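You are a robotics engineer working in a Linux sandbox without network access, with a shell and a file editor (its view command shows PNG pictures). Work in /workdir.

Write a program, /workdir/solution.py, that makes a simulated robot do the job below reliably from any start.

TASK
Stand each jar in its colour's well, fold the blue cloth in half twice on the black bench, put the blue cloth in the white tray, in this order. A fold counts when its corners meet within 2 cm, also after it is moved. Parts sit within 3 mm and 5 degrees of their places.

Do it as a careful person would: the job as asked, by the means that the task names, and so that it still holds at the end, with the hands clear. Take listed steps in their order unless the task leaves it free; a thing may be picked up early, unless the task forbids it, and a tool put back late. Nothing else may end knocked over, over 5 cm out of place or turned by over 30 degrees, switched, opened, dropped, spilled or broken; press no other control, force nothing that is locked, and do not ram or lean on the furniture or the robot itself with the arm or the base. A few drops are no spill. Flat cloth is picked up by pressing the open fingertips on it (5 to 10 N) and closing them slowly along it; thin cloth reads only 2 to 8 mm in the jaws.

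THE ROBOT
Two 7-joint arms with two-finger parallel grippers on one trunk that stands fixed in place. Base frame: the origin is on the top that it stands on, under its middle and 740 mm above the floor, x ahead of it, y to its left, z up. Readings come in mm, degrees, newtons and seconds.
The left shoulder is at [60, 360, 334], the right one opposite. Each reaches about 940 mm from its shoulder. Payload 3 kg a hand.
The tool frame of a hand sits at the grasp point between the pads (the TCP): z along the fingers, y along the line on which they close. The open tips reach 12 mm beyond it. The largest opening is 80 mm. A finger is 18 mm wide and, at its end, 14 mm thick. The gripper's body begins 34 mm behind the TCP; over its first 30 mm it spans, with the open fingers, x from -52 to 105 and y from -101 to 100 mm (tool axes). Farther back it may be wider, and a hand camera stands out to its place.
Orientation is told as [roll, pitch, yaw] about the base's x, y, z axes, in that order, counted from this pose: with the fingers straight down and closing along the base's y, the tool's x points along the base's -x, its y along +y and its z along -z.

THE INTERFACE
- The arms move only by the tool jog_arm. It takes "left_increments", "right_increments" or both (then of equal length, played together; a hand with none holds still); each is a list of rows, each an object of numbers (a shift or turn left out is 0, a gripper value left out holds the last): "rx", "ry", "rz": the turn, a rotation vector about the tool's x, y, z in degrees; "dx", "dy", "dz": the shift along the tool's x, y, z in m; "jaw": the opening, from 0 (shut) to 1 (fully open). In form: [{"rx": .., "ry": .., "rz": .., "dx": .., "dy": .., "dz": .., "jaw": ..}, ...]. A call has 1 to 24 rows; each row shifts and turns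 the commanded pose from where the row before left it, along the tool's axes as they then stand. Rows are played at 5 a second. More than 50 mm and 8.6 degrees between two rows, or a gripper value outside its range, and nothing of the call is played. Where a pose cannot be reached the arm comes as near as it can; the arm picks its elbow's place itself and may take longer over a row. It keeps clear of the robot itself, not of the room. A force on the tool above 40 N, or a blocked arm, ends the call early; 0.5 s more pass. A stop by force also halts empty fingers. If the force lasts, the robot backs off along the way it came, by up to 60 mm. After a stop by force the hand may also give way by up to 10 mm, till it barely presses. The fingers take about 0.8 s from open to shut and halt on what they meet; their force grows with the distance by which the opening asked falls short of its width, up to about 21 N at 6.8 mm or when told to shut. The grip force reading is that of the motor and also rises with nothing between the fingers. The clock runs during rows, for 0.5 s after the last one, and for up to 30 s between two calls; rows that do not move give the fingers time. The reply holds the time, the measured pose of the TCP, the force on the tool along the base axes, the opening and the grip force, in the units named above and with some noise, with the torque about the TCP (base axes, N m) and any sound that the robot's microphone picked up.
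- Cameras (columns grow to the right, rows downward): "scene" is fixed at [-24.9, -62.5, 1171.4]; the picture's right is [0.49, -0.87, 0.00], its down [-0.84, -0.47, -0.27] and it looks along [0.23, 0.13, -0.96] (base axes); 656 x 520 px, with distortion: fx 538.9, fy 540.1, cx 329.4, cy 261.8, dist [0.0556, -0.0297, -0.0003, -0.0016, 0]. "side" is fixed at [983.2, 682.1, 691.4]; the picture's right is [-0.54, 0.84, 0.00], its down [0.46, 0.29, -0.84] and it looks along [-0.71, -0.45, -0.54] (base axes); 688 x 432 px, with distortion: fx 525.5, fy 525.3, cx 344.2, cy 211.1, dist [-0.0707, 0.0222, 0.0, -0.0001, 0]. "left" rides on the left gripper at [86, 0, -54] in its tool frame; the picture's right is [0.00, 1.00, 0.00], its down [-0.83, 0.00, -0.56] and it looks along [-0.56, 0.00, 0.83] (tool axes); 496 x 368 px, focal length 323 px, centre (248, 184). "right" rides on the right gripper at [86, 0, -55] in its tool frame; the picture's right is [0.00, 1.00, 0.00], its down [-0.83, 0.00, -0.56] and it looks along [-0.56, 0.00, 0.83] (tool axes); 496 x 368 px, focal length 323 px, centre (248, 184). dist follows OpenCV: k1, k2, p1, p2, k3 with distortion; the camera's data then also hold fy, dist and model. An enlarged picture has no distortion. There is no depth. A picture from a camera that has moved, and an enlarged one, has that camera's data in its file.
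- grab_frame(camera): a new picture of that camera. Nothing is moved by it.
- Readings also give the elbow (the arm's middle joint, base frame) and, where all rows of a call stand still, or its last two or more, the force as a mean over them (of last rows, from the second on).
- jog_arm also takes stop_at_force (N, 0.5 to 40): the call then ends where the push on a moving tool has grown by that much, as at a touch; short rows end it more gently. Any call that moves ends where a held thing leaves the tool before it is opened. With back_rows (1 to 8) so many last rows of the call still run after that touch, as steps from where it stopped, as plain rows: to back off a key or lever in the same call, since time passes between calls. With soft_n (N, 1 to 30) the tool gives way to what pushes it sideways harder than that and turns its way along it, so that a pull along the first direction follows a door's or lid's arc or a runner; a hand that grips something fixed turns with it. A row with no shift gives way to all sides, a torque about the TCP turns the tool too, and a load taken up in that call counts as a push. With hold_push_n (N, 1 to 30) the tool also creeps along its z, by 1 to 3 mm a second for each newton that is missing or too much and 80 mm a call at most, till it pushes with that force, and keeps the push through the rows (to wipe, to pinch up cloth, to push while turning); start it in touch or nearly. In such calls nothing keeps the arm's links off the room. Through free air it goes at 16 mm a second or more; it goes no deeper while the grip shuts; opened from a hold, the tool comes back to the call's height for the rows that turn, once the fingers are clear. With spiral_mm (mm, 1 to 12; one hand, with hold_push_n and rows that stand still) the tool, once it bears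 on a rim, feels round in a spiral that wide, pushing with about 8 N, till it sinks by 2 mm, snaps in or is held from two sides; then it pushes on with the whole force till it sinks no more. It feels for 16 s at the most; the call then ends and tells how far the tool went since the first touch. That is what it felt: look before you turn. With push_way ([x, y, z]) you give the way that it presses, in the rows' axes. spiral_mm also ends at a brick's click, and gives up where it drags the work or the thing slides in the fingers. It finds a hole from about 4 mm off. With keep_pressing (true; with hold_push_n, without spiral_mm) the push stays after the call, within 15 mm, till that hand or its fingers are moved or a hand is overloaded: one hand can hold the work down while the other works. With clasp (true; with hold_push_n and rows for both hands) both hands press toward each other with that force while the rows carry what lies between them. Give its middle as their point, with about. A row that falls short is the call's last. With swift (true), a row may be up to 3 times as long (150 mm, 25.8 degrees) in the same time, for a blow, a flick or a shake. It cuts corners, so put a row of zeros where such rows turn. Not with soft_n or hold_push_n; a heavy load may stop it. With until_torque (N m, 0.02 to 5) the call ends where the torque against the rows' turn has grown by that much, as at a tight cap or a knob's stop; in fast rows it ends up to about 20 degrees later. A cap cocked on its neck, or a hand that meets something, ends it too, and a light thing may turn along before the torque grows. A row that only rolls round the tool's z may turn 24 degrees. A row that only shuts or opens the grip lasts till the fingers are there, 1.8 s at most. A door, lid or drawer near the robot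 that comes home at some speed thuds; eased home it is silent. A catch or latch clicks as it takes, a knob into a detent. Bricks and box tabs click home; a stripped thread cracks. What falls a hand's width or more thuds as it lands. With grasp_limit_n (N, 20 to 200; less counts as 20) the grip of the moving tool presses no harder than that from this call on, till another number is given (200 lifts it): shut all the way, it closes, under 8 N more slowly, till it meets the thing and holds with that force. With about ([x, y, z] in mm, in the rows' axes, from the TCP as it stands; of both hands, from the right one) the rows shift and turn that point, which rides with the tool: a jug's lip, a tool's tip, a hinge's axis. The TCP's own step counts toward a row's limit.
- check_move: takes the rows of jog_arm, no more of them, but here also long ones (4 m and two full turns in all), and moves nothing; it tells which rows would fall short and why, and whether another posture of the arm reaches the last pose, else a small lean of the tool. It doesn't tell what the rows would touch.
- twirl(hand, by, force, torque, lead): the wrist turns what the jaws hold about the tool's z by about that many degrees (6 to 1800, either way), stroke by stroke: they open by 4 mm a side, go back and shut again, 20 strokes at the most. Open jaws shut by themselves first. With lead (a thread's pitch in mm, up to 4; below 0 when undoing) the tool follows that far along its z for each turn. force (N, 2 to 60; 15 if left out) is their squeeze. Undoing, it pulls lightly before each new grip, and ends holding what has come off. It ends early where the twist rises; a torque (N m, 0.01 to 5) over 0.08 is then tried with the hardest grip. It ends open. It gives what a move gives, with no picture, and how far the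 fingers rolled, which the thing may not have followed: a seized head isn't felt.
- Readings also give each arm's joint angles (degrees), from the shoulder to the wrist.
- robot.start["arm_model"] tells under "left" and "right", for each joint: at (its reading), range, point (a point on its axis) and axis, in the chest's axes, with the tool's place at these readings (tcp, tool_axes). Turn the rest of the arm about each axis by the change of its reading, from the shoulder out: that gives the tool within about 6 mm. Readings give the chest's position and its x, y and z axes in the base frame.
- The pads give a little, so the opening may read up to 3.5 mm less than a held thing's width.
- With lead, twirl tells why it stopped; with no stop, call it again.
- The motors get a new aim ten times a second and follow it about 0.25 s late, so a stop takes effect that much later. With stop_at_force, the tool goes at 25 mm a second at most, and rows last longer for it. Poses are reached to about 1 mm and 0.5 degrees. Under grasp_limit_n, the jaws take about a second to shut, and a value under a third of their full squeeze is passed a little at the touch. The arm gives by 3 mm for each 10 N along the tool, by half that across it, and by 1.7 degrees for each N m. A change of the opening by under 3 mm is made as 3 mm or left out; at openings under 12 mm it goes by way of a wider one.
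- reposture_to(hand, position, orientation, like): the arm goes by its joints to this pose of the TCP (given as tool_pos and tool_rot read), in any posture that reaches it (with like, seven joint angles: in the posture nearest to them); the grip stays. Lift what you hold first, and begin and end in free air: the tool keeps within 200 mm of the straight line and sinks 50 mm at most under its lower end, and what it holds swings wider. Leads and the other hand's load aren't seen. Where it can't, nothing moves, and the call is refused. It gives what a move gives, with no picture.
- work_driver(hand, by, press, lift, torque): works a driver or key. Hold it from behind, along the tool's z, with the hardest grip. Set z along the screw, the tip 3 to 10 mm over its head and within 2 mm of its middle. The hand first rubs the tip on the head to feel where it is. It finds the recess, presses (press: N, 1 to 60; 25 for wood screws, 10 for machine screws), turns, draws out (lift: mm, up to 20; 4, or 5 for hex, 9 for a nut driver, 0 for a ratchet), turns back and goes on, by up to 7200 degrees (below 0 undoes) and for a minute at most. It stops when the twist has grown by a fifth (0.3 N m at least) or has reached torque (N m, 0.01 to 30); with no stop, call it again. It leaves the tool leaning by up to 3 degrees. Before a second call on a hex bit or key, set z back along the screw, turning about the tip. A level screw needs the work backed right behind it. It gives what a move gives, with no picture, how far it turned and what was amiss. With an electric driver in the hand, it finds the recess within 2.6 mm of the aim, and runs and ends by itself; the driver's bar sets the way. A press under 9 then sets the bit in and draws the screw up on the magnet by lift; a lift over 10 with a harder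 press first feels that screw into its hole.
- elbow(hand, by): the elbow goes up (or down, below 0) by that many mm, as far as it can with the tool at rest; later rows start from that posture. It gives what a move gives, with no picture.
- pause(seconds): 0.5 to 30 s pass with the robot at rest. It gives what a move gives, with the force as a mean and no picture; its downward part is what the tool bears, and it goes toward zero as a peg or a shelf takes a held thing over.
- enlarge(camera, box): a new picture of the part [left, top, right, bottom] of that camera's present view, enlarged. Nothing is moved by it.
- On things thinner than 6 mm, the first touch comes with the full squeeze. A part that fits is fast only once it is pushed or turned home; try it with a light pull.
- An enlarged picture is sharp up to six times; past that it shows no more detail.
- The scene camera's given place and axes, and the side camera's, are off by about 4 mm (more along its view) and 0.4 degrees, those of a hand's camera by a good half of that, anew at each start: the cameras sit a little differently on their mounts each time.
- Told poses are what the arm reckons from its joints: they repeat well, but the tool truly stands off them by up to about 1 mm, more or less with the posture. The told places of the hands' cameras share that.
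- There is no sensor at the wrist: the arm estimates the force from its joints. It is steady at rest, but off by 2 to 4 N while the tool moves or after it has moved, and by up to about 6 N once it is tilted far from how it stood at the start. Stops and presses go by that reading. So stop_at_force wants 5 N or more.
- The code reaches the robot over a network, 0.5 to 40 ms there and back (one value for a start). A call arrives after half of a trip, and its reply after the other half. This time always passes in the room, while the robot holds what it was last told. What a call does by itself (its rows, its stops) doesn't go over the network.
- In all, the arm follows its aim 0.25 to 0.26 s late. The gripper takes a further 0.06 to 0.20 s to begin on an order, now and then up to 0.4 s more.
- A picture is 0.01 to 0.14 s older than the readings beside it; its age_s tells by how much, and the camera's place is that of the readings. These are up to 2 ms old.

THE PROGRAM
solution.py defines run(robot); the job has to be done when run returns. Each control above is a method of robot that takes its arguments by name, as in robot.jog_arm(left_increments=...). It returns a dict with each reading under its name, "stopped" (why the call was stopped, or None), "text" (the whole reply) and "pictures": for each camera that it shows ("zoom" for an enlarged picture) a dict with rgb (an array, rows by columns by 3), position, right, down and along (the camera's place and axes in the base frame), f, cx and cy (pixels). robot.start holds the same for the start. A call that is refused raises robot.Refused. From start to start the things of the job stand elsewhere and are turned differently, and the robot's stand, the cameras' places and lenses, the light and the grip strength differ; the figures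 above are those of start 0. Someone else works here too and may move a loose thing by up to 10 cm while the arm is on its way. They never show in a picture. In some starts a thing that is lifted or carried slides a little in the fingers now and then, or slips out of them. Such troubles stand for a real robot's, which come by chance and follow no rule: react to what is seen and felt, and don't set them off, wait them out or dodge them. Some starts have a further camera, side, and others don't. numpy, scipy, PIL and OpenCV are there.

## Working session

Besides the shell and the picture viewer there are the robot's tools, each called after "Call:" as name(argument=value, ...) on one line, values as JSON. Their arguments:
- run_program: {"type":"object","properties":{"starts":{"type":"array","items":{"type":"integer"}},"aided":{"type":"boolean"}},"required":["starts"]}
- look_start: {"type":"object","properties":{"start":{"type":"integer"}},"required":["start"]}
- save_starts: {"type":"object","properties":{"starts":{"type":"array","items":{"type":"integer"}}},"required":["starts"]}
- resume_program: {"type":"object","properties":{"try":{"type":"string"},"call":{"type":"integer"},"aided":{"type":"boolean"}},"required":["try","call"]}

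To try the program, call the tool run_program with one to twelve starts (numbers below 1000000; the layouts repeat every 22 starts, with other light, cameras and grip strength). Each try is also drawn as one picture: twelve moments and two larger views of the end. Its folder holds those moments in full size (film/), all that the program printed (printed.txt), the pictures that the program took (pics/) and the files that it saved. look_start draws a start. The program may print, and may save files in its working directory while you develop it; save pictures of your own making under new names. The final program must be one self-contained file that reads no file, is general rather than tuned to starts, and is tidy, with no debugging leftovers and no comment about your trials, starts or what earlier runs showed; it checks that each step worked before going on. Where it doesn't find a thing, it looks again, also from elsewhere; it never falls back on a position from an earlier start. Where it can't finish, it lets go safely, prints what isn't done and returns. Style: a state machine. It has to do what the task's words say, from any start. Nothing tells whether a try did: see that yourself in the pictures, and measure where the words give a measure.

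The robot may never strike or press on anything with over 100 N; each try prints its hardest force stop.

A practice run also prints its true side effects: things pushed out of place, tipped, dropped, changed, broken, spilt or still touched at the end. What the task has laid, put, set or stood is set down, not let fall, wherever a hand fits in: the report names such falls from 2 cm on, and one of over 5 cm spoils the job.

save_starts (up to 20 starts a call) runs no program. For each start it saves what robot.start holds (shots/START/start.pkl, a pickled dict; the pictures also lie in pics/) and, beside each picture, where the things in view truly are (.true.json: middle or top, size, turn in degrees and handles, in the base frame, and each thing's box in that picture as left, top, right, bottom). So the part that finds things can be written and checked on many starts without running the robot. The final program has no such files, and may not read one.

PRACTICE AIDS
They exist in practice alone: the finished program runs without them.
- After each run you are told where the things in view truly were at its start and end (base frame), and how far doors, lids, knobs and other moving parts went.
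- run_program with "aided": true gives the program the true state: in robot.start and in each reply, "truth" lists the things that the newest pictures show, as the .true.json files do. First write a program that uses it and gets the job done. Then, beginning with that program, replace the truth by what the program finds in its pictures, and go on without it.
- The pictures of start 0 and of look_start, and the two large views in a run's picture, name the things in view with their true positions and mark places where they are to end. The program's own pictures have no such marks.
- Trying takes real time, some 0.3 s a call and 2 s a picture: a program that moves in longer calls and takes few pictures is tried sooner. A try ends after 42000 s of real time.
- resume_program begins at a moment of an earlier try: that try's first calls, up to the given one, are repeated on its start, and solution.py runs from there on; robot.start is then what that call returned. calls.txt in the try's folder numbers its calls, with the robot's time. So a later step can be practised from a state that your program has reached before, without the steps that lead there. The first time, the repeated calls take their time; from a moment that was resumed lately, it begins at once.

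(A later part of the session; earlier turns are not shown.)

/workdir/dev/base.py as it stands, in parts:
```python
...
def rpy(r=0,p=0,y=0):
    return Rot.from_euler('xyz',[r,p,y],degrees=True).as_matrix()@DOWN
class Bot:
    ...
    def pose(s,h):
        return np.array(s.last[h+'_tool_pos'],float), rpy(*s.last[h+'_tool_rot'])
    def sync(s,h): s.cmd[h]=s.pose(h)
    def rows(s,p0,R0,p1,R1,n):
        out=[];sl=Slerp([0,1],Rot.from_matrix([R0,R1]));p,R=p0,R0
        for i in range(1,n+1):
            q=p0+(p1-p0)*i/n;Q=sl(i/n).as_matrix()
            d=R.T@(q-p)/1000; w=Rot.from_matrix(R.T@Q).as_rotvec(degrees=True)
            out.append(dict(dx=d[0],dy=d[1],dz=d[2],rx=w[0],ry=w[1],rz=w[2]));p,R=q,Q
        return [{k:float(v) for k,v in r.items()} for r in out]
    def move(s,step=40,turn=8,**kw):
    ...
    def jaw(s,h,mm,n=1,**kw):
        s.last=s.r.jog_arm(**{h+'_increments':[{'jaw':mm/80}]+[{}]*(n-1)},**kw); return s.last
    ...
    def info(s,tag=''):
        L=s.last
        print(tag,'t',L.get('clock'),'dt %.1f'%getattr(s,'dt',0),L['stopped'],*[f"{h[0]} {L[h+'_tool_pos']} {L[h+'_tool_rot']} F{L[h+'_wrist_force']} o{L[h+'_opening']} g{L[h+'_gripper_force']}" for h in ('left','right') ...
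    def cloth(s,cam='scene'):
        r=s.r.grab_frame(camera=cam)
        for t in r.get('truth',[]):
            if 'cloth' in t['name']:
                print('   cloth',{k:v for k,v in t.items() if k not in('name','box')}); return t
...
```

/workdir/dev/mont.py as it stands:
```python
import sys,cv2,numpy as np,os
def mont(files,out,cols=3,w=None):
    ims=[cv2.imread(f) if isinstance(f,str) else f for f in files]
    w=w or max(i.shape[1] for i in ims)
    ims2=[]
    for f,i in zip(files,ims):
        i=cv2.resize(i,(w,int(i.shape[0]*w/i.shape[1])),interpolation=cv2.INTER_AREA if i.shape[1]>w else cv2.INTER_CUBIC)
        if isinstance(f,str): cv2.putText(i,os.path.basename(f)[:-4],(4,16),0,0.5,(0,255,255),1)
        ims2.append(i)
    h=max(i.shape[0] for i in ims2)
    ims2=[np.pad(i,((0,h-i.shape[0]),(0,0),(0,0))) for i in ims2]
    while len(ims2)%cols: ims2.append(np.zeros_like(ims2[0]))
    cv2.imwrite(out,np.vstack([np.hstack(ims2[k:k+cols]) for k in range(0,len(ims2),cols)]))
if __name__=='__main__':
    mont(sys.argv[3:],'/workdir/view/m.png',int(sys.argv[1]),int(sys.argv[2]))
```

```bash
cd /workdir; cut -c1-330 runs/004_start12/printed.txt | head -44; cd runs/004_start12/pics; ls; python3 /workdir/dev/mont.py 3 496 $(ls 0*[1-9]_*.png 010*.png| sort | head -6)
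```

```text
   cloth {'centre': [339.0, 203.0, 27.0], 'corners': [[413.0, 288.0, 2.0], [368.0, 323.0, 7.0], [293.0, 107.0, 1.0], [337.0, 80.0, 1.0]], 'top_z': 83.0, 'own_corners': [[337.0, 80.0, 1.0], [324.0, 217.0, 1.0], [396.0, 297.0, 1.0], [315.0, 281.0, 40.0]], 'lies_open': 0.18}
hover t 2.9 dt 3.0 None l [337.1, 97.7, 100.1] [0.1, 0.2, -1.1] F[0.8, 1.5, 1.2] o40.0 g0.1 r [499.8, -199.4, 299.7] [0.0, 0.0, 0.0] F[2.9, 1.1, -0.9] o79.9 g0.1
down t 4.1 dt 8.7 None l [337.5, 98.0, 17.0] [0.1, 0.3, -1.1] F[-0.1, -0.7, 4.9] o40.0 g0.1 r [499.8, -199.4, 299.7] [0.0, 0.0, 0.0] F[2.8, 0.8, -1.0] o79.9 g0.0
pinch t 7.9 dt 40.4 None l [337.8, 98.3, 17.0] [0.0, -0.1, -1.1] F[0.1, 1.2, 7.0] o0.0 g27.5 r [499.8, -199.4, 299.7] [0.0, 0.0, 0.0] F[2.8, 1.0, -1.0] o79.9 g0.2
clock: 7.9
left_tool_pos: [337.8, 98.3, 17.0]
left_tool_rot: [0.0, -0.1, -1.1]
left_wrist_force: [0.1, 1.2, 7.0]
left_mean force: [1.17, 1.05, 6.95]
left_ft_torque: [-0.11, 0.03, 0.4]
left_opening: 0.0
left_gripper_force: 27.5
left_joint angles: [33.7, 20.6, 4.5, 155.3, -22.1, 4.3, 58.9]
left_elbow: [213.0, 249.8, 600.9]
right_tool_pos: [499.8, -199.4, 299.7]
right_tool_rot: [0.0, 0.0, 0.0]
right_wrist_force: [2.8, 1.0, -1.0]
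right_mean force: [2.75, 0.97, -0.91]
right_ft_torque: [-0.22, 0.34, -0.04]
right_opening: 79.9
right_gripper_force: 0.2
right_joint angles: [15.1, -11.3, 4.8, 136.4, 1.2, 55.0, 19.1]
right_elbow: [76.2, -348.0, 659.9]
left joints allow a turn about the tool's z of: [300.0, -130.0]
chest position: [0.1, 0.2, 334.0]
chest axes: [[1.0, 0.0, 0.0001], [0.0, 1.0, 0.0], [-0.0001, 0.0, 1.0]]
   cloth {'centre': [339.0, 188.0, 18.0], 'corners': [[410.0, 297.0, 2.0], [359.0, 323.0, 7.0], [291.0, 78.0, 1.0], [332.0, 50.0, 5.0]], 'top_z': 58.0, 'own_corners': [[332.0, 50.0, 5.0], [320.0, 196.0, 1.0], [392.0, 303.0, 1.0], [321.0, 266.0, 37.0]], 'lies_open': 0.21}
lift t 9.4 dt 10.4 None l [336.1, 97.6, 98.4] [-0.1, -0.1, -1.1] F[-0.6, 0.3, 2.6] o0.0 g27.7 r [499.8, -199.4, 299.7] [0.0, 0.1, 0.0] F[2.8, 1.0, -0.8] o79.9 g0.0
   cloth {'centre': [338.0, 188.0, 19.0], 'corners': [[410.0, 297.0, 2.0], [359.0, 323.0, 7.0], [287.0, 71.0, 17.0], [312.0, 44.0, 5.0]], 'top_z': 57.0, 'own_corners': [[312.0, 44.0, 5.0], [320.0, 196.0, 1.0], [392.0, 303.0, 1.0], [321.0, 267.0, 37.0]], 'lies_open': 0.21}
lift t 13.6 dt 10.1 None l [400.5, 149.9, 517.5] [-0.1, 0.2, -0.1] F[0.7, -0.8, 0.6] o0.0 g27.3 r [400.4, -250.2, 249.9] [0.0, 56.2, -89.9] F[-0.5, -0.8, 1.0] o79.9 g0.0
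   cloth {'centre': [338.0, 188.0, 19.0], 'corners': [[410.0, 297.0, 2.0], [359.0, 323.0, 7.0], [287.0, 71.0, 17.0], [312.0, 44.0, 5.0]], 'top_z': 57.0, 'own_corners': [[312.0, 44.0, 5.0], [320.0, 196.0, 1.0], [392.0, 303.0, 1.0], [321.0, 267.0, 37.0]], 'lies_open': 0.21}
   cloth {'centre': [338.0, 188.0, 19.0], 'corners': [[410.0, 297.0, 2.0], [359.0, 323.0, 7.0], [287.0, 71.0, 17.0], [312.0, 44.0, 5.0]], 'top_z': 57.0, 'own_corners': [[312.0, 44.0, 5.0], [320.0, 196.0, 1.0], [392.0, 303.0, 1.0], [321.0, 267.0, 37.0]], 'lies_open': 0.21}
   cloth {'centre': [338.0, 188.0, 19.0], 'corners': [[410.0, 297.0, 2.0], [359.0, 323.0, 7.0], [287.0, 71.0, 17.0], [312.0, 44.0, 5.0]], 'top_z': 57.0, 'own_corners': [[312.0, 44.0, 5.0], [320.0, 196.0, 1.0], [392.0, 303.0, 1.0], [321.0, 267.0, 37.0]], 'lies_open': 0.21}
   cloth {'centre': [338.0, 188.0, 19.0], 'corners': [[410.0, 297.0, 2.0], [359.0, 323.0, 7.0], [287.0, 71.0, 17.0], [312.0, 44.0, 5.0]], 'top_z': 57.0, 'own_corners': [[312.0, 44.0, 5.0], [320.0, 196.0, 1.0], [392.0, 303.0, 1.0], [321.0, 267.0, 37.0]], 'lies_open': 0.21}
turn t 18.1 dt 4.4 None l [400.6, 150.0, 517.0] [-0.1, 0.3, -45.1] F[0.6, 0.5, 1.4] o0.0 g28.2 r [400.5, -250.0, 250.2] [0.0, 56.2, -90.0] F[-0.7, -0.8, 0.7] o79.9 g0.1
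   cloth {'centre': [338.0, 188.0, 19.0], 'corners': [[410.0, 297.0, 2.0], [359.0, 323.0, 7.0], [287.0, 71.0, 17.0], [312.0, 44.0, 5.0]], 'top_z': 57.0, 'own_corners': [[312.0, 44.0, 5.0], [320.0, 196.0, 1.0], [392.0, 303.0, 1.0], [321.0, 267.0, 37.0]], 'lies_open': 0.21}
turn t 19.8 dt 4.0 None l [400.6, 149.4, 517.6] [-0.2, 0.1, -89.9] F[-1.3, 0.0, 1.0] o0.0 g27.7 r [400.5, -250.0, 250.2] [0.0, 56.2, -90.0] F[-0.7, -0.6, 0.6] o79.9 g0.1
   cloth {'centre': [338.0, 188.0, 19.0], 'corners': [[410.0, 297.0, 2.0], [359.0, 323.0, 7.0], [287.0, 71.0, 17.0], [312.0, 44.0, 5.0]], 'top_z': 57.0, 'own_corners': [[312.0, 44.0, 5.0], [320.0, 196.0, 1.0], [392.0, 303.0, 1.0], [321.0, 267.0, 37.0]], 'lies_open': 0.21}
turn t 21.6 dt 4.3 None l [400.4, 149.1, 517.2] [-0.3, 0.1, -135.0] F[0.0, 2.0, 1.7] o0.0 g27.3 r [400.5, -250.0, 250.2] [0.0, 56.2, -90.0] F[-0.7, -0.8, 0.6] o79.9 g0.1
   cloth {'centre': [338.0, 188.0, 19.0], 'corners': [[410.0, 297.0, 2.0], [359.0, 323.0, 7.0], [287.0, 71.0, 17.0], [312.0, 44.0, 5.0]], 'top_z': 57.0, 'own_corners': [[312.0, 44.0, 5.0], [320.0, 196.0, 1.0], [392.0, 303.0, 1.0], [321.0, 267.0, 37.0]], 'lies_open': 0.21}
000_left.json
000_left.png
000_right.json
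000_right.png
000_scene.json
000_scene.png
000_side.json
000_side.png
002_left.json
002_left.png
004_left.json
004_left.png
006_left.json
006_left.png
009_left.json
009_left.png
011_left.json
011_left.png
015_left.json
015_left.png
016_right.json
016_right.png
017_scene.json
017_scene.png
018_side.json
018_side.png
020_right.json
020_right.png
022_right.json
022_right.png
025_right.json
025_right.pngls: cannot access '010*.png': No such file or directory
```

View /workdir/view/m.png

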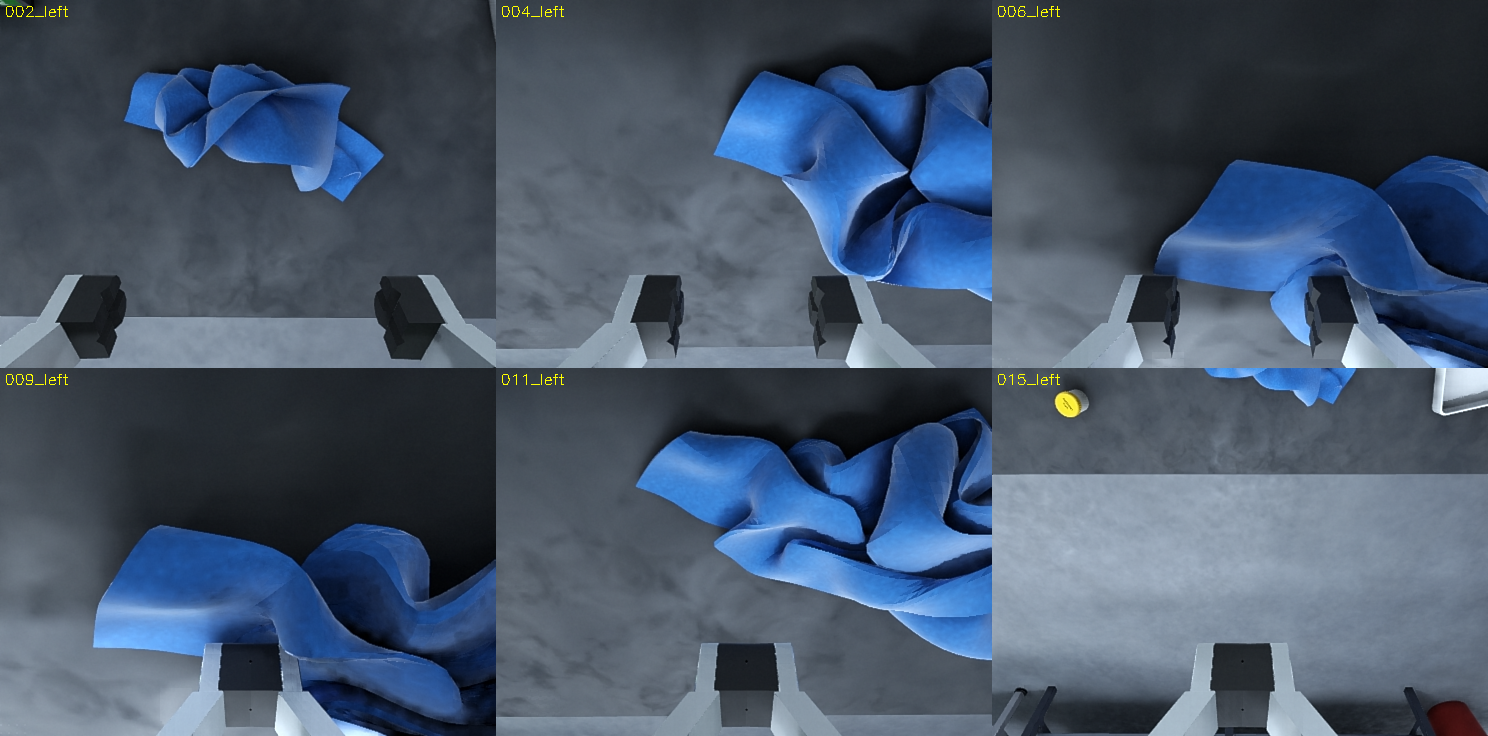

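```bash
cd /workdir; cat > solution.py <<'EOF'
import sys,os,time
sys.path.insert(0,'/workdir/dev')
from base import *
def run(robot):
    print(time.time())
    b=Bot(robot)
    b.move(left=([420,200,220],rpy(0,30,0)),right=([400,-200,330],rpy(0,0,90)))
    c=b.cloth('left')
    m=np.array(c['centre'])
    b.move(left=([*m[:2],100],rpy(0,0,-90)),right=([380,-220,330],rpy(0,-56,90))); b.info('hover')
    b.move(left=([*m[:2],30],None),step=20); b.info('down')
    b.jaw('left',0); b.info('shut')
    b.move(left=([380,130,560],None),step=35); b.info('lift')
    robot.pause(seconds=1)
    c=b.cloth('right')
    b.move(left=([380,130,560],rpy(0,0,0))); b.info('turn')
    robot.pause(seconds=1)
    c=b.cloth('right')
    oc=np.array(c['own_corners']); p=oc[np.argmin(oc[:,2])]+[0,0,18]
    R=rpy(0,-70,90)
    b.move(right=(p-R[:,2]*80,R)); b.info('pre')
    c=b.cloth('right')
    oc=np.array(c['own_corners']); p=oc[np.argmin(oc[:,2])]+[0,0,18]
    b.move(right=(p,R),step=20); b.info('at')
    c=b.cloth('right')
    b.jaw('right',0); b.info('shut')
    c=b.cloth('right')
    b.move(right=([380,-20,560],rpy(0,0,90)),left=([380,200,560],None),step=30); b.info('both')
    c=b.cloth('right');c=b.cloth('side')
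    b.jaw('left',80); b.info('open')
    b.move(left=([380,330,330],rpy(0,-56,-90))); b.info('view')
    robot.pause(seconds=1)
    c=b.cloth('left')
    for yaw in (45,0,-45):
        b.move(right=([380,-20,560],rpy(0,0,yaw))); b.info('turn')
        c=b.cloth('left')
    print(time.time())
EOF
```

```text
(no output)
```

Call:
run_program(starts=[12,15,2,13], aided=true)

```text
start 12: the program ran to its end; ended at 43 s after 30 calls; force stops 0; side effects: pk cloth is still touched; picture: runs/005_start12/film.png
truly, at the start (base frame, mm): rough paste jar middle [319.0, -172.0, 22.0], turned 83.0 degrees; coarse paste jar middle [223.0, -295.0, 22.0], turned 121.0 degrees; medium paste jar middle [404.0, -115.0, 22.0], turned 28.0 degrees; fine paste jar middle [378.0, -299.0, 22.0], turned -171.0 degrees; blue cloth middle [339.0, 203.0, 27.0], its own corners [[337.0, 80.0, 1.0], [324.0, 217.0, 1.0], [396.0, 297.0, 1.0], [315.0, 281.0, 40.0]], 18% lying open; black bench top [150.0, 200.0, 0.0], turned 90.0 degrees; tray top [280.0, 550.0, 4.0], turned 103.0 degrees
truly, at the end (base frame, mm): rough paste jar middle [319.0, -172.0, 22.0], turned 83.0 degrees; coarse paste jar middle [223.0, -295.0, 22.0], turned 121.0 degrees; medium paste jar middle [404.0, -115.0, 22.0], turned 28.0 degrees; fine paste jar middle [378.0, -299.0, 22.0], turned -171.0 degrees; blue cloth middle [402.0, -45.0, 373.0], its own corners [[380.0, -21.0, 547.0], [412.0, 40.0, 316.0], [424.0, -88.0, 169.0], [390.0, -42.0, 289.0]], 14% lying open; black bench top [150.0, 200.0, 0.0], turned 90.0 degrees; tray top [280.0, 550.0, 4.0], turned 103.0 degrees; white tray middle [280.0, 550.0, 15.0], turned 103.0 degrees
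94.0, 224.0, 498.0], [380.0, -19.0, 547.0]], 'top_z': 596.0, 'own_corners': [[380.0, -19.0, 547.0], [342.0, 117.0, 491.0], [343.0, 174.0, 426.0], [312.0, 210.0, 582.0]], 'lies_open': 0.15}
   cloth {'centre': [369.0, 161.0, 543.0], 'corners': [[380.0, -19.0, 547.0], [324.0, 257.0, 534.0], [294.0, 224.0, 498.0], [380.0, -19.0, 547.0]], 'top_z': 596.0, 'own_corners': [[380.0, -19.0, 547.0], [343.0, 115.0, 492.0], [346.0, 175.0, 426.0], [312.0, 209.0, 581.0]], 'lies_open': 0.15}
open t 32.8 dt 40.4 None l [380.3, 199.9, 559.4] [0.2, -0.1, -0.1] F[-0.4, 0.4, 0.3] o79.9 g0.1 r [380.1, -20.3, 560.8] [0.1, 0.0, 89.9] F[2.3, -0.9, -0.9] o1.9 g39.7
view t 36.0 dt 28.8 None l [380.4, 329.6, 328.6] [0.1, -56.2, -89.9] F[-1.5, -1.3, 4.7] o79.9 g0.0 r [380.2, -20.4, 560.9] [0.1, -0.1, 89.9] F[2.1, -1.5, -1.0] o1.9 g40.1
   cloth {'centre': [383.0, 15.0, 379.0], 'corners': [[427.0, -41.0, 284.0], [444.0, 51.0, 228.0], [322.0, 73.0, 262.0], [319.0, -46.0, 320.0]], 'top_z': 582.0, 'own_corners': [[380.0, -19.0, 547.0], [319.0, -46.0, 320.0], [396.0, 60.0, 177.0], [382.0, 6.0, 293.0]], 'lies_open': 0.15}
turn t 39.3 dt 15.4 None l [380.5, 329.9, 329.0] [0.1, -56.2, -89.8] F[-0.9, -0.3, 4.8] o79.9 g0.0 r [379.9, -19.9, 560.3] [0.0, 0.1, 45.1] F[2.2, -1.4, -1.3] o1.9 g39.6
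   cloth {'centre': [405.0, 0.0, 376.0], 'corners': [[478.0, 11.0, 201.0], [399.0, 81.0, 256.0], [320.0, 14.0, 318.0], [391.0, -71.0, 282.0]], 'top_z': 580.0, 'own_corners': [[381.0, -19.0, 546.0], [320.0, 14.0, 318.0], [454.0, 22.0, 173.0], [397.0, -15.0, 291.0]], 'lies_open': 0.15}
turn t 41.0 dt 16.2 None l [380.5, 330.0, 329.0] [0.1, -56.2, -89.8] F[-1.0, -0.3, 4.8] o79.9 g0.0 r [380.1, -20.7, 560.8] [0.0, 0.0, 0.3] F[1.9, -0.1, -0.4] o1.9 g40.1
   cloth {'centre': [412.0, -23.0, 374.0], 'corners': [[471.0, 36.0, 255.0], [359.0, 49.0, 319.0], [351.0, -58.0, 281.0], [468.0, -68.0, 199.0]], 'top_z': 580.0, 'own_corners': [[381.0, -21.0, 547.0], [359.0, 49.0, 319.0], [460.0, -42.0, 171.0], [399.0, -25.0, 290.0]], 'lies_open': 0.14}
turn t 42.8 dt 14.5 None l [380.5, 330.0, 329.0] [0.1, -56.2, -89.8] F[-1.0, -0.3, 4.8] o79.9 g0.0 r [380.1, -20.3, 560.7] [-0.1, -0.1, -44.7] F[2.0, -1.2, 0.6] o1.9 g40.2
   cloth {'centre': [402.0, -45.0, 373.0], 'corners': [[484.0, -37.0, 254.0], [412.0, 41.0, 316.0], [332.0, -32.0, 279.0], [414.0, -114.0, 196.0]], 'top_z': 580.0, 'own_corners': [[380.0, -21.0, 547.0], [412.0, 41.0, 316.0], [425.0, -88.0, 169.0], [390.0, -42.0, 289.0]], 'lies_open': 0.14}
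1798433202.0670164

start 15: the program ran to its end; ended at 40 s after 30 calls; force stops 0; side effects: pk cloth is still touched; picture: runs/005_start15/film.png
truly, at the start (base frame, mm): rough paste jar middle [233.0, -299.0, 22.0], turned 120.0 degrees; coarse paste jar middle [385.0, -209.0, 22.0], turned 76.0 degrees; medium paste jar middle [279.0, -171.0, 22.0], turned -148.0 degrees; fine paste jar middle [358.0, -288.0, 22.0], turned 136.0 degrees; blue cloth middle [366.0, 153.0, 21.0], its own corners [[307.0, 49.0, 1.0], [325.0, 187.0, 1.0], [405.0, 241.0, 1.0], [403.0, 194.0, 46.0]], 24% lying open; black bench top [150.0, 200.0, 0.0], turned 90.0 degrees; tray top [279.0, 529.0, 4.0], turned 110.0 degrees
truly, at the end (base frame, mm): rough paste jar middle [233.0, -299.0, 22.0], turned 120.0 degrees; coarse paste jar middle [385.0, -209.0, 22.0], turned 76.0 degrees; medium paste jar middle [279.0, -171.0, 22.0], turned -148.0 degrees; fine paste jar middle [358.0, -288.0, 22.0], turned 136.0 degrees; blue cloth middle [390.0, -33.0, 339.0], its own corners [[379.0, -21.0, 244.0], [365.0, -6.0, 549.0], [382.0, 49.0, 297.0], [383.0, -83.0, 134.0]], 18% lying open; black bench top [150.0, 200.0, 0.0], turned 90.0 degrees; tray top [279.0, 529.0, 4.0], turned 110.0 degrees; white tray middle [279.0, 529.0, 15.0], turned 110.0 degrees
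 [290.0, 195.0, 506.0], [378.0, -34.0, 549.0]], 'top_z': 585.0, 'own_corners': [[420.0, 93.0, 536.0], [378.0, -34.0, 549.0], [352.0, 133.0, 427.0], [340.0, 211.0, 541.0]], 'lies_open': 0.19}
   cloth {'centre': [380.0, 159.0, 531.0], 'corners': [[378.0, -34.0, 549.0], [424.0, 230.0, 543.0], [290.0, 196.0, 506.0], [378.0, -34.0, 549.0]], 'top_z': 585.0, 'own_corners': [[420.0, 93.0, 536.0], [378.0, -34.0, 549.0], [351.0, 133.0, 427.0], [340.0, 211.0, 541.0]], 'lies_open': 0.19}
open t 29.8 dt 54.2 None l [380.0, 193.7, 560.4] [-0.8, 0.2, 0.1] F[0.4, -1.4, 0.7] o80.0 g0.1 r [380.0, -20.5, 560.0] [-0.3, 0.0, 90.1] F[1.5, -0.7, -1.4] o1.9 g31.7
view t 33.0 dt 25.8 None l [379.8, 331.3, 329.5] [0.3, -56.1, -90.5] F[-1.7, 0.3, 1.1] o80.0 g0.0 r [379.9, -20.4, 559.8] [0.1, 0.2, 90.1] F[1.7, -1.4, -2.1] o1.9 g32.4
   cloth {'centre': [385.0, -2.0, 340.0], 'corners': [[476.0, -8.0, 213.0], [305.0, 47.0, 229.0], [333.0, -47.0, 290.0], [473.0, -51.0, 252.0]], 'top_z': 556.0, 'own_corners': [[383.0, -12.0, 247.0], [380.0, -41.0, 549.0], [333.0, -47.0, 290.0], [428.0, 24.0, 135.0]], 'lies_open': 0.16}
turn t 36.3 dt 14.8 None l [380.0, 331.3, 329.7] [0.1, -55.9, -90.1] F[-1.8, 0.3, 0.9] o80.0 g0.1 r [379.9, -20.1, 559.7] [0.1, 0.2, 45.3] F[-0.8, 0.4, -0.8] o1.9 g32.2
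   cloth {'centre': [397.0, -6.0, 340.0], 'corners': [[414.0, -100.0, 237.0], [405.0, 97.0, 234.0], [371.0, 85.0, 244.0], [371.0, -91.0, 265.0]], 'top_z': 556.0, 'own_corners': [[386.0, -9.0, 246.0], [366.0, -34.0, 549.0], [334.0, 9.0, 290.0], [436.0, -16.0, 134.0]], 'lies_open': 0.16}
turn t 38.1 dt 14.3 None l [380.0, 331.3, 329.7] [0.1, -55.9, -90.1] F[-1.8, 0.4, 0.9] o80.0 g0.0 r [379.9, -20.0, 559.9] [-0.1, 0.0, 0.4] F[-0.2, -0.2, -1.6] o1.9 g31.9
   cloth {'centre': [397.0, -22.0, 339.0], 'corners': [[471.0, 41.0, 230.0], [363.0, 41.0, 295.0], [320.0, -73.0, 259.0], [367.0, -101.0, 210.0]], 'top_z': 556.0, 'own_corners': [[386.0, -18.0, 245.0], [360.0, -20.0, 549.0], [363.0, 41.0, 295.0], [417.0, -67.0, 134.0]], 'lies_open': 0.17}
turn t 39.9 dt 14.3 None l [380.0, 331.3, 329.7] [0.1, -55.9, -90.1] F[-1.7, 0.3, 0.9] o80.0 g0.0 r [380.0, -20.1, 559.9] [-0.2, 0.0, -44.6] F[0.5, -0.1, -2.4] o1.9 g32.1
   cloth {'centre': [390.0, -33.0, 339.0], 'corners': [[487.0, -20.0, 229.0], [380.0, 49.0, 297.0], [294.0, -57.0, 251.0], [337.0, -87.0, 194.0]], 'top_z': 556.0, 'own_corners': [[379.0, -21.0, 244.0], [365.0, -6.0, 549.0], [380.0, 49.0, 297.0], [385.0, -83.0, 134.0]], 'lies_open': 0.18}
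1798433137.475682

start 2: the program ran to its end; ended at 39 s after 30 calls; force stops 0; side effects: pk cloth is still touched; picture: runs/005_start2/film.png
truly, at the start (base frame, mm): rough paste jar middle [489.0, -231.0, 22.0], turned -152.0 degrees; coarse paste jar middle [383.0, -220.0, 22.0], turned 175.0 degrees; medium paste jar middle [315.0, -358.0, 22.0], turned 173.0 degrees; fine paste jar middle [324.0, -114.0, 22.0], turned 96.0 degrees; blue cloth middle [288.0, 226.0, 20.0], its own corners [[326.0, 103.0, 1.0], [266.0, 227.0, 1.0], [322.0, 335.0, 3.0], [256.0, 296.0, 43.0]], 21% lying open; black bench top [150.0, 150.0, 0.0], turned 90.0 degrees; tray top [296.0, 463.0, 4.0], turned 105.0 degrees; paste holder middle [200.0, -170.0, 12.0], turned 90.0 degrees
truly, at the end (base frame, mm): rough paste jar middle [489.0, -231.0, 22.0], turned -152.0 degrees; coarse paste jar middle [383.0, -220.0, 22.0], turned 175.0 degrees; medium paste jar middle [315.0, -358.0, 22.0], turned 173.0 degrees; fine paste jar middle [324.0, -114.0, 22.0], turned 96.0 degrees; blue cloth middle [459.0, 155.0, 321.0], its own corners [[463.0, 148.0, 452.0], [488.0, 112.0, 287.0], [454.0, 214.0, 126.0], [484.0, 143.0, 224.0]], 11% lying open; black bench top [150.0, 150.0, 0.0], turned 90.0 degrees
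9.0, 460.0], [476.0, 115.0, 472.0]], 'top_z': 589.0, 'own_corners': [[471.0, 142.0, 435.0], [369.0, 103.0, 445.0], [338.0, 95.0, 448.0], [327.0, 205.0, 529.0]], 'lies_open': 0.14}
   cloth {'centre': [387.0, 137.0, 520.0], 'corners': [[471.0, 157.0, 448.0], [311.0, 203.0, 504.0], [307.0, 109.0, 460.0], [476.0, 115.0, 472.0]], 'top_z': 589.0, 'own_corners': [[471.0, 142.0, 435.0], [369.0, 103.0, 445.0], [338.0, 95.0, 448.0], [327.0, 205.0, 529.0]], 'lies_open': 0.14}
open t 29.6 dt 13.5 None l [378.6, 137.1, 559.4] [0.2, 0.1, 0.1] F[-1.2, 0.8, 0.5] o80.1 g0.1 r [471.0, 137.5, 448.2] [0.3, -70.1, 89.6] F[2.0, -2.8, 0.4] o1.8 g37.7
view t 32.8 dt 31.3 None l [378.6, 268.0, 328.4] [0.2, -56.3, -90.0] F[1.4, 0.7, -0.8] o80.1 g0.1 r [471.0, 137.5, 448.2] [0.3, -70.1, 89.6] F[1.6, -1.9, 0.1] o1.8 g37.9
   cloth {'centre': [446.0, 142.0, 282.0], 'corners': [[516.0, 132.0, 237.0], [433.0, 214.0, 201.0], [376.0, 148.0, 137.0], [432.0, 74.0, 200.0]], 'top_z': 478.0, 'own_corners': [[471.0, 142.0, 435.0], [516.0, 132.0, 237.0], [407.0, 186.0, 82.0], [433.0, 214.0, 201.0]], 'lies_open': 0.13}
turn t 36.0 dt 17.9 None l [378.4, 267.9, 328.6] [-0.1, -56.1, -89.6] F[1.2, 0.3, -0.4] o80.1 g0.1 r [471.1, 137.1, 447.9] [62.9, -41.8, 18.7] F[1.6, -2.7, 1.5] o1.8 g37.8
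   cloth {'centre': [445.0, 143.0, 298.0], 'corners': [[475.0, 187.0, 439.0], [415.0, 199.0, 128.0], [389.0, 78.0, 237.0], [482.0, 88.0, 207.0]], 'top_z': 479.0, 'own_corners': [[463.0, 142.0, 438.0], [477.0, 87.0, 255.0], [438.0, 208.0, 99.0], [468.0, 176.0, 205.0]], 'lies_open': 0.12}
turn t 37.7 dt 19.7 None l [378.4, 267.9, 328.6] [-0.1, -56.1, -89.6] F[1.3, 0.6, -0.3] o80.1 g0.1 r [470.9, 137.4, 448.0] [70.1, 0.0, 0.0] F[1.2, -2.5, 1.1] o1.8 g38.3
   cloth {'centre': [448.0, 150.0, 313.0], 'corners': [[496.0, 122.0, 273.0], [477.0, 201.0, 139.0], [412.0, 193.0, 159.0], [400.0, 96.0, 243.0]], 'top_z': 481.0, 'own_corners': [[460.0, 145.0, 445.0], [496.0, 122.0, 273.0], [447.0, 210.0, 117.0], [473.0, 158.0, 216.0]], 'lies_open': 0.11}
turn t 39.4 dt 19.8 None l [378.4, 267.8, 328.6] [-0.1, -56.1, -89.6] F[1.2, 0.4, -0.5] o80.1 g0.0 r [471.1, 137.4, 447.6] [62.7, 41.7, -18.7] F[2.3, -2.0, 0.2] o1.8 g38.3
   cloth {'centre': [459.0, 155.0, 321.0], 'corners': [[498.0, 202.0, 159.0], [442.0, 211.0, 140.0], [399.0, 103.0, 267.0], [493.0, 113.0, 454.0]], 'top_z': 478.0, 'own_corners': [[463.0, 148.0, 452.0], [488.0, 112.0, 287.0], [454.0, 214.0, 126.0], [483.0, 142.0, 224.0]], 'lies_open': 0.11}
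1798433130.2294207

start 13: the program ran to its end; ended at 40 s after 30 calls; force stops 0; side effects: pk cloth is still touched; picture: runs/005_start13/film.png
truly, at the start (base frame, mm): rough paste jar middle [379.0, -88.0, 22.0], turned 0.0 degrees; coarse paste jar middle [198.0, -287.0, 22.0], turned -145.0 degrees; medium paste jar middle [334.0, -218.0, 22.0], turned -38.0 degrees; fine paste jar middle [310.0, -38.0, 22.0], turned -144.0 degrees; blue cloth middle [327.0, 195.0, 24.0], its own corners [[317.0, 86.0, 1.0], [287.0, 211.0, 1.0], [361.0, 308.0, 1.0], [311.0, 187.0, 51.0]], 20% lying open; black bench top [150.0, 200.0, 0.0], turned 90.0 degrees; tray top [363.0, 520.0, 4.0], turned 82.0 degrees; white tray middle [363.0, 520.0, 15.0], turned 82.0 degrees
truly, at the end (base frame, mm): rough paste jar middle [379.0, -88.0, 22.0], turned 0.0 degrees; coarse paste jar middle [198.0, -287.0, 22.0], turned -145.0 degrees; medium paste jar middle [334.0, -218.0, 22.0], turned -38.0 degrees; fine paste jar middle [310.0, -38.0, 22.0], turned -144.0 degrees; blue cloth middle [392.0, -44.0, 355.0], its own corners [[365.0, -60.0, 149.0], [338.0, -104.0, 296.0], [376.0, -17.0, 580.0], [370.0, 12.0, 293.0]], 10% lying open; black bench top [150.0, 200.0, 0.0], turned 90.0 degrees; tray top [363.0, 520.0, 4.0], turned 82.0 degrees; white tray middle [363.0, 520.0, 15.0], turned 82.0 degrees
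], [377.0, -16.0, 562.0], [377.0, -16.0, 562.0]], 'top_z': 595.0, 'own_corners': [[465.0, 183.0, 476.0], [399.0, 120.0, 528.0], [377.0, -12.0, 578.0], [387.0, 182.0, 595.0]], 'lies_open': 0.15}
   cloth {'centre': [391.0, 160.0, 538.0], 'corners': [[452.0, 217.0, 563.0], [390.0, 219.0, 528.0], [377.0, -16.0, 562.0], [377.0, -16.0, 562.0]], 'top_z': 595.0, 'own_corners': [[464.0, 183.0, 476.0], [399.0, 120.0, 528.0], [377.0, -12.0, 578.0], [387.0, 182.0, 595.0]], 'lies_open': 0.15}
open t 30.2 dt 51.1 None l [379.6, 190.2, 561.4] [-1.3, -0.2, 0.7] F[2.3, 0.5, -0.7] o80.0 g0.0 r [379.9, -20.4, 561.0] [0.1, -0.3, 90.1] F[1.1, 1.2, -1.0] o1.8 g39.9
view t 33.4 dt 29.2 None l [379.3, 330.0, 329.0] [0.5, -56.0, -90.4] F[0.0, 0.1, 2.1] o80.0 g0.1 r [379.9, -20.3, 561.0] [0.2, -0.3, 90.1] F[0.9, 1.1, -0.9] o1.8 g40.4
   cloth {'centre': [384.0, 5.0, 354.0], 'corners': [[464.0, -17.0, 309.0], [431.0, 56.0, 219.0], [335.0, 13.0, 221.0], [366.0, -50.0, 294.0]], 'top_z': 579.0, 'own_corners': [[416.0, 2.0, 149.0], [465.0, -7.0, 293.0], [380.0, -21.0, 579.0], [366.0, -50.0, 294.0]], 'lies_open': 0.11}
turn t 36.7 dt 15.3 None l [379.3, 330.0, 329.1] [0.3, -55.9, -90.2] F[0.1, 0.5, 2.0] o80.0 g0.1 r [379.8, -20.3, 560.6] [0.1, 0.2, 45.2] F[-0.3, 1.4, -1.0] o1.8 g39.6
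   cloth {'centre': [405.0, -5.0, 354.0], 'corners': [[468.0, 12.0, 230.0], [362.0, 25.0, 231.0], [354.0, -36.0, 293.0], [464.0, -58.0, 311.0]], 'top_z': 579.0, 'own_corners': [[429.0, -30.0, 149.0], [470.0, -50.0, 295.0], [377.0, -24.0, 579.0], [354.0, -36.0, 293.0]], 'lies_open': 0.11}
turn t 38.4 dt 14.3 None l [379.3, 330.0, 329.1] [0.3, -55.9, -90.2] F[-0.1, 0.3, 2.3] o80.0 g0.1 r [379.8, -20.5, 561.0] [0.1, 0.0, 0.0] F[1.0, 0.7, -1.2] o1.8 g40.2
   cloth {'centre': [406.0, -28.0, 355.0], 'corners': [[459.0, -66.0, 230.0], [414.0, 20.0, 221.0], [349.0, -8.0, 293.0], [398.0, -110.0, 312.0]], 'top_z': 580.0, 'own_corners': [[400.0, -61.0, 150.0], [408.0, -110.0, 296.0], [375.0, -20.0, 580.0], [349.0, -8.0, 293.0]], 'lies_open': 0.11}
turn t 40.1 dt 13.4 None l [379.3, 330.0, 329.1] [0.3, -55.9, -90.2] F[0.0, 0.2, 2.3] o80.0 g0.0 r [379.9, -20.5, 560.8] [0.1, 0.0, -45.0] F[-0.1, 0.4, -0.6] o1.8 g40.0
   cloth {'centre': [392.0, -44.0, 355.0], 'corners': [[433.0, -15.0, 221.0], [370.0, 12.0, 293.0], [331.0, -97.0, 312.0], [397.0, -109.0, 230.0]], 'top_z': 580.0, 'own_corners': [[365.0, -60.0, 149.0], [338.0, -104.0, 296.0], [376.0, -17.0, 580.0], [370.0, 12.0, 293.0]], 'lies_open': 0.1}
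1798433182.3731403
```

```bash
cd /workdir; ls runs/005_start12/pics/*.png | xargs -n1 basename | tr '\n' ' '; python3 - <<'EOF'
import sys,glob;sys.path.insert(0,'dev')
from mont import mont
f=[]
for s in (12,15,13):
    p=sorted(glob.glob(f'runs/005_start{s}/pics/*.png'))
    p=[x for x in p if '000_' not in x]
    f+=[p[1],p[3],p[5]]+p[-4:-1]
mont(f,'view/m.png',6,330)
EOF
grep -v cloth runs/005_start2/printed.txt | cut -c1-200
```

```text
000_left.png 000_right.png 000_scene.png 000_side.png 002_left.png 010_right.png 014_right.png 016_right.png 019_right.png 021_right.png 024_right.png 025_side.png 030_left.png 032_left.png 034_left.png 037_left.png 1798432675.4120007
hover t 7.2 dt 10.1 None l [287.4, 225.9, 100.4] [0.0, -0.2, -89.8] F[-0.8, -0.1, 1.2] o80.1 g0.0 r [379.4, -220.2, 330.1] [-0.2, -56.0, 90.3] F[1.5, -2.0, 0.2] o80.1 g0.1
down t 8.4 dt 9.0 None l [287.8, 225.5, 29.9] [0.0, -0.2, -89.8] F[-2.4, 2.0, 0.5] o80.1 g0.1 r [379.5, -220.2, 330.0] [-0.2, -55.9, 90.3] F[1.1, -2.3, -0.1] o80.1 g0.1
shut t 11.3 dt 9.0 None l [287.5, 226.1, 30.3] [-0.1, 0.0, -89.8] F[-0.7, 1.7, 2.1] o5.1 g38.2 r [379.4, -220.2, 330.0] [-0.2, -56.0, 90.3] F[1.3, -2.1, -0.4] o80.1 g0.0
lift t 15.3 dt 71.5 None l [379.5, 130.7, 560.1] [0.0, -0.1, -89.8] F[-0.2, -0.4, -3.4] o4.6 g37.4 r [379.4, -220.3, 330.0] [-0.2, -55.9, 90.3] F[1.0, -2.5, -0.2] o80.1 g0.0
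turn t 19.7 dt 48.3 None l [378.8, 129.6, 560.1] [0.2, 0.0, -0.1] F[0.2, 1.6, 0.0] o4.4 g37.9 r [379.4, -220.2, 330.0] [-0.2, -55.9, 90.3] F[1.1, -2.3, 0.0] o80.1 g0.2
pre t 24.2 dt 32.1 None l [378.8, 129.6, 560.1] [0.2, 0.1, -0.3] F[0.2, 1.6, -0.1] o4.4 g37.8 r [470.8, 61.3, 475.0] [0.2, -70.1, 89.6] F[2.1, -2.3, 0.4] o80.1 g0.0
at t 25.6 dt 21.2 None l [378.7, 129.6, 560.1] [0.2, 0.0, -0.3] F[0.4, 1.7, -0.1] o4.4 g37.5 r [471.2, 136.6, 448.5] [0.3, -70.1, 89.6] F[1.7, -2.8, 0.2] o80.1 g0.1
shut t 27.6 dt 21.2 None l [378.8, 129.6, 560.1] [0.2, 0.0, -0.3] F[0.3, 1.5, -0.1] o4.4 g38.1 r [471.0, 137.5, 448.3] [0.3, -70.1, 89.5] F[2.2, -2.6, 0.4] o1.8 g38.1
both t 28.3 dt 13.5 None l [378.6, 137.1, 559.9] [0.2, 0.0, -0.3] F[-0.3, -0.1, 0.9] o4.4 g37.9 r [471.0, 137.4, 448.2] [0.3, -70.1, 89.5] F[2.0, -2.6, 0.5] o1.8 g38.0
open t 29.6 dt 13.5 None l [378.6, 137.1, 559.4] [0.2, 0.1, 0.1] F[-1.2, 0.8, 0.5] o80.1 g0.1 r [471.0, 137.5, 448.2] [0.3, -70.1, 89.6] F[2.0, -2.8, 0.4] o1.8 g37.7
view t 32.8 dt 31.3 None l [378.6, 268.0, 328.4] [0.2, -56.3, -90.0] F[1.4, 0.7, -0.8] o80.1 g0.1 r [471.0, 137.5, 448.2] [0.3, -70.1, 89.6] F[1.6, -1.9, 0.1] o1.8 g37.9
turn t 36.0 dt 17.9 None l [378.4, 267.9, 328.6] [-0.1, -56.1, -89.6] F[1.2, 0.3, -0.4] o80.1 g0.1 r [471.1, 137.1, 447.9] [62.9, -41.8, 18.7] F[1.6, -2.7, 1.5] o1.8 g37.8
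turn t 37.7 dt 19.7 None l [378.4, 267.9, 328.6] [-0.1, -56.1, -89.6] F[1.3, 0.6, -0.3] o80.1 g0.1 r [470.9, 137.4, 448.0] [70.1, 0.0, 0.0] F[1.2, -2.5, 1.1] o1.8 g38.3
turn t 39.4 dt 19.8 None l [378.4, 267.8, 328.6] [-0.1, -56.1, -89.6] F[1.2, 0.4, -0.5] o80.1 g0.0 r [471.1, 137.4, 447.6] [62.7, 41.7, -18.7] F[2.3, -2.0, 0.2] o1.8 g38.3
1798433130.2294207
```

View /workdir/view/m.png

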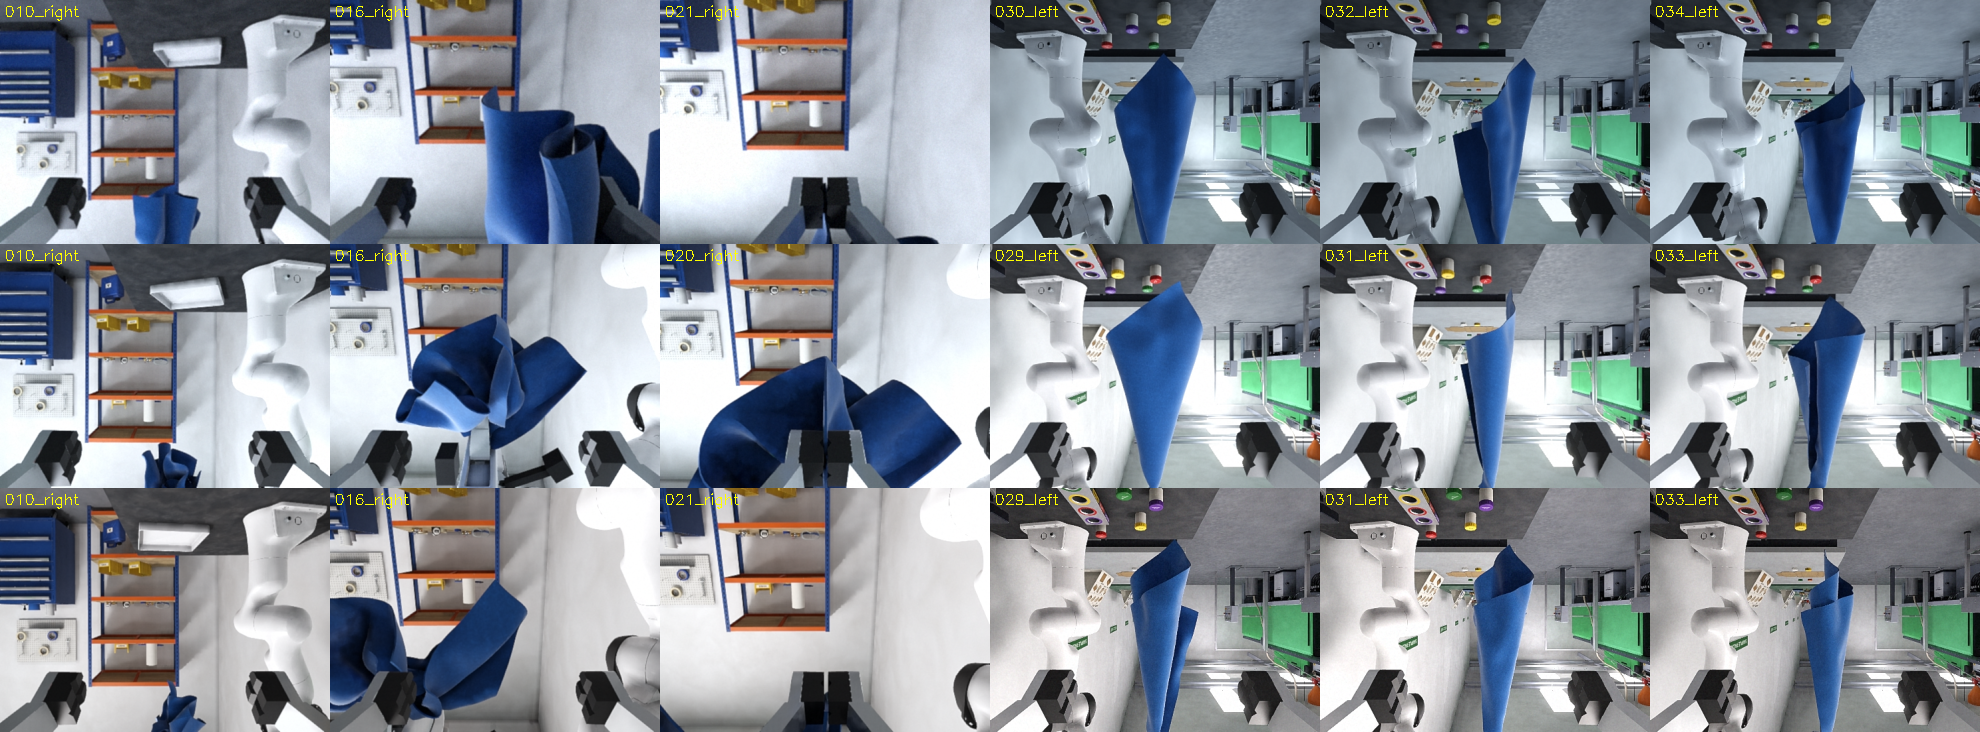

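```bash
cd /workdir; cat > solution.py <<'EOF'
import sys,os,time,json,pickle
sys.path.insert(0,'/workdir/dev')
from base import *
def run(robot):
    b=Bot(robot); data=[]
    log=open('log.txt','w')
    def shot(c,tag):
        r=robot.grab_frame(camera=c); data.append((tag,c,r['pictures'][c],b.pose(c),r['truth'])); return r
    b.move(left=([440,420,360],rpy(0,34,0)),right=([440,-110,360],rpy(0,34,0)))
    shot('left','survey'); r=shot('right','survey')
    T={t['name']:t for t in r['truth']}
    hy=T['paste holder']['centre'][1]
    def chk(h,poses):
        p,R=b.cmd[h]; rows=[]
        for q,Q in poses:
            rows+=b.rows(p,R,np.array(q,float),Q,1); p,R=np.array(q,float),Q
        r=robot.check_move(**{h+'_increments':rows}); return r['text']
    pts=[(n,t['centre']) for n,t in T.items() if 'jar' in n]+[('well',[200,hy-90,0]),('well',[200,hy+90,0])]
    for n,c in pts:
        for pitch in (0,20):
            for yaw in (-45,0,45,90):
                print('right',n,c[:2],pitch,yaw,chk('right',[([c[0],c[1],130],rpy(0,pitch,yaw)),([c[0],c[1],37],rpy(0,pitch,yaw))])[:260],file=log)
    for k,(yaw,pitch,dy,d) in enumerate([(0,30,0,200),(60,20,30,170),(100,10,40,170),(-20,34,20,230)]):
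        R=rpy(0,pitch,yaw); al=R@np.array([-.56,0,.83]); cam=np.array([200,hy+dy,24])-al*d; p=cam-R@np.array([86,0,-54.])
        r=b.move(right=(p,R)); print('calib',p.round(),r['right_tool_pos'],r['right_tool_rot'],r['right_elbow'],file=log); b.sync('right')
        shot('right','calib')
    b.move(right=([400,-150,150],rpy(0,20,30)))
    for n,c in pts[:4]:
        yaw=np.clip(np.degrees(np.arctan2(c[1]+360,c[0]-60)),0,60)
        r=b.move(right=([c[0],c[1],110],rpy(0,20,yaw))); b.sync('right'); shot('right','hover '+n)
    b.move(right=([420,-450,350],rpy(0,0,0)))
    b.move(left=([420,100,250],rpy(0,0,-45)))
    for n,c in pts:
        for pitch in (0,):
            for yaw in (-135,-90,-45,0):
                print('left',n,c[:2],pitch,yaw,chk('left',[([c[0],c[1],130],rpy(0,pitch,yaw)),([c[0],c[1],37],rpy(0,pitch,yaw))])[:260],file=log)
    pickle.dump(data,open('data.pkl','wb'))
EOF
```

```text
(no output)
```

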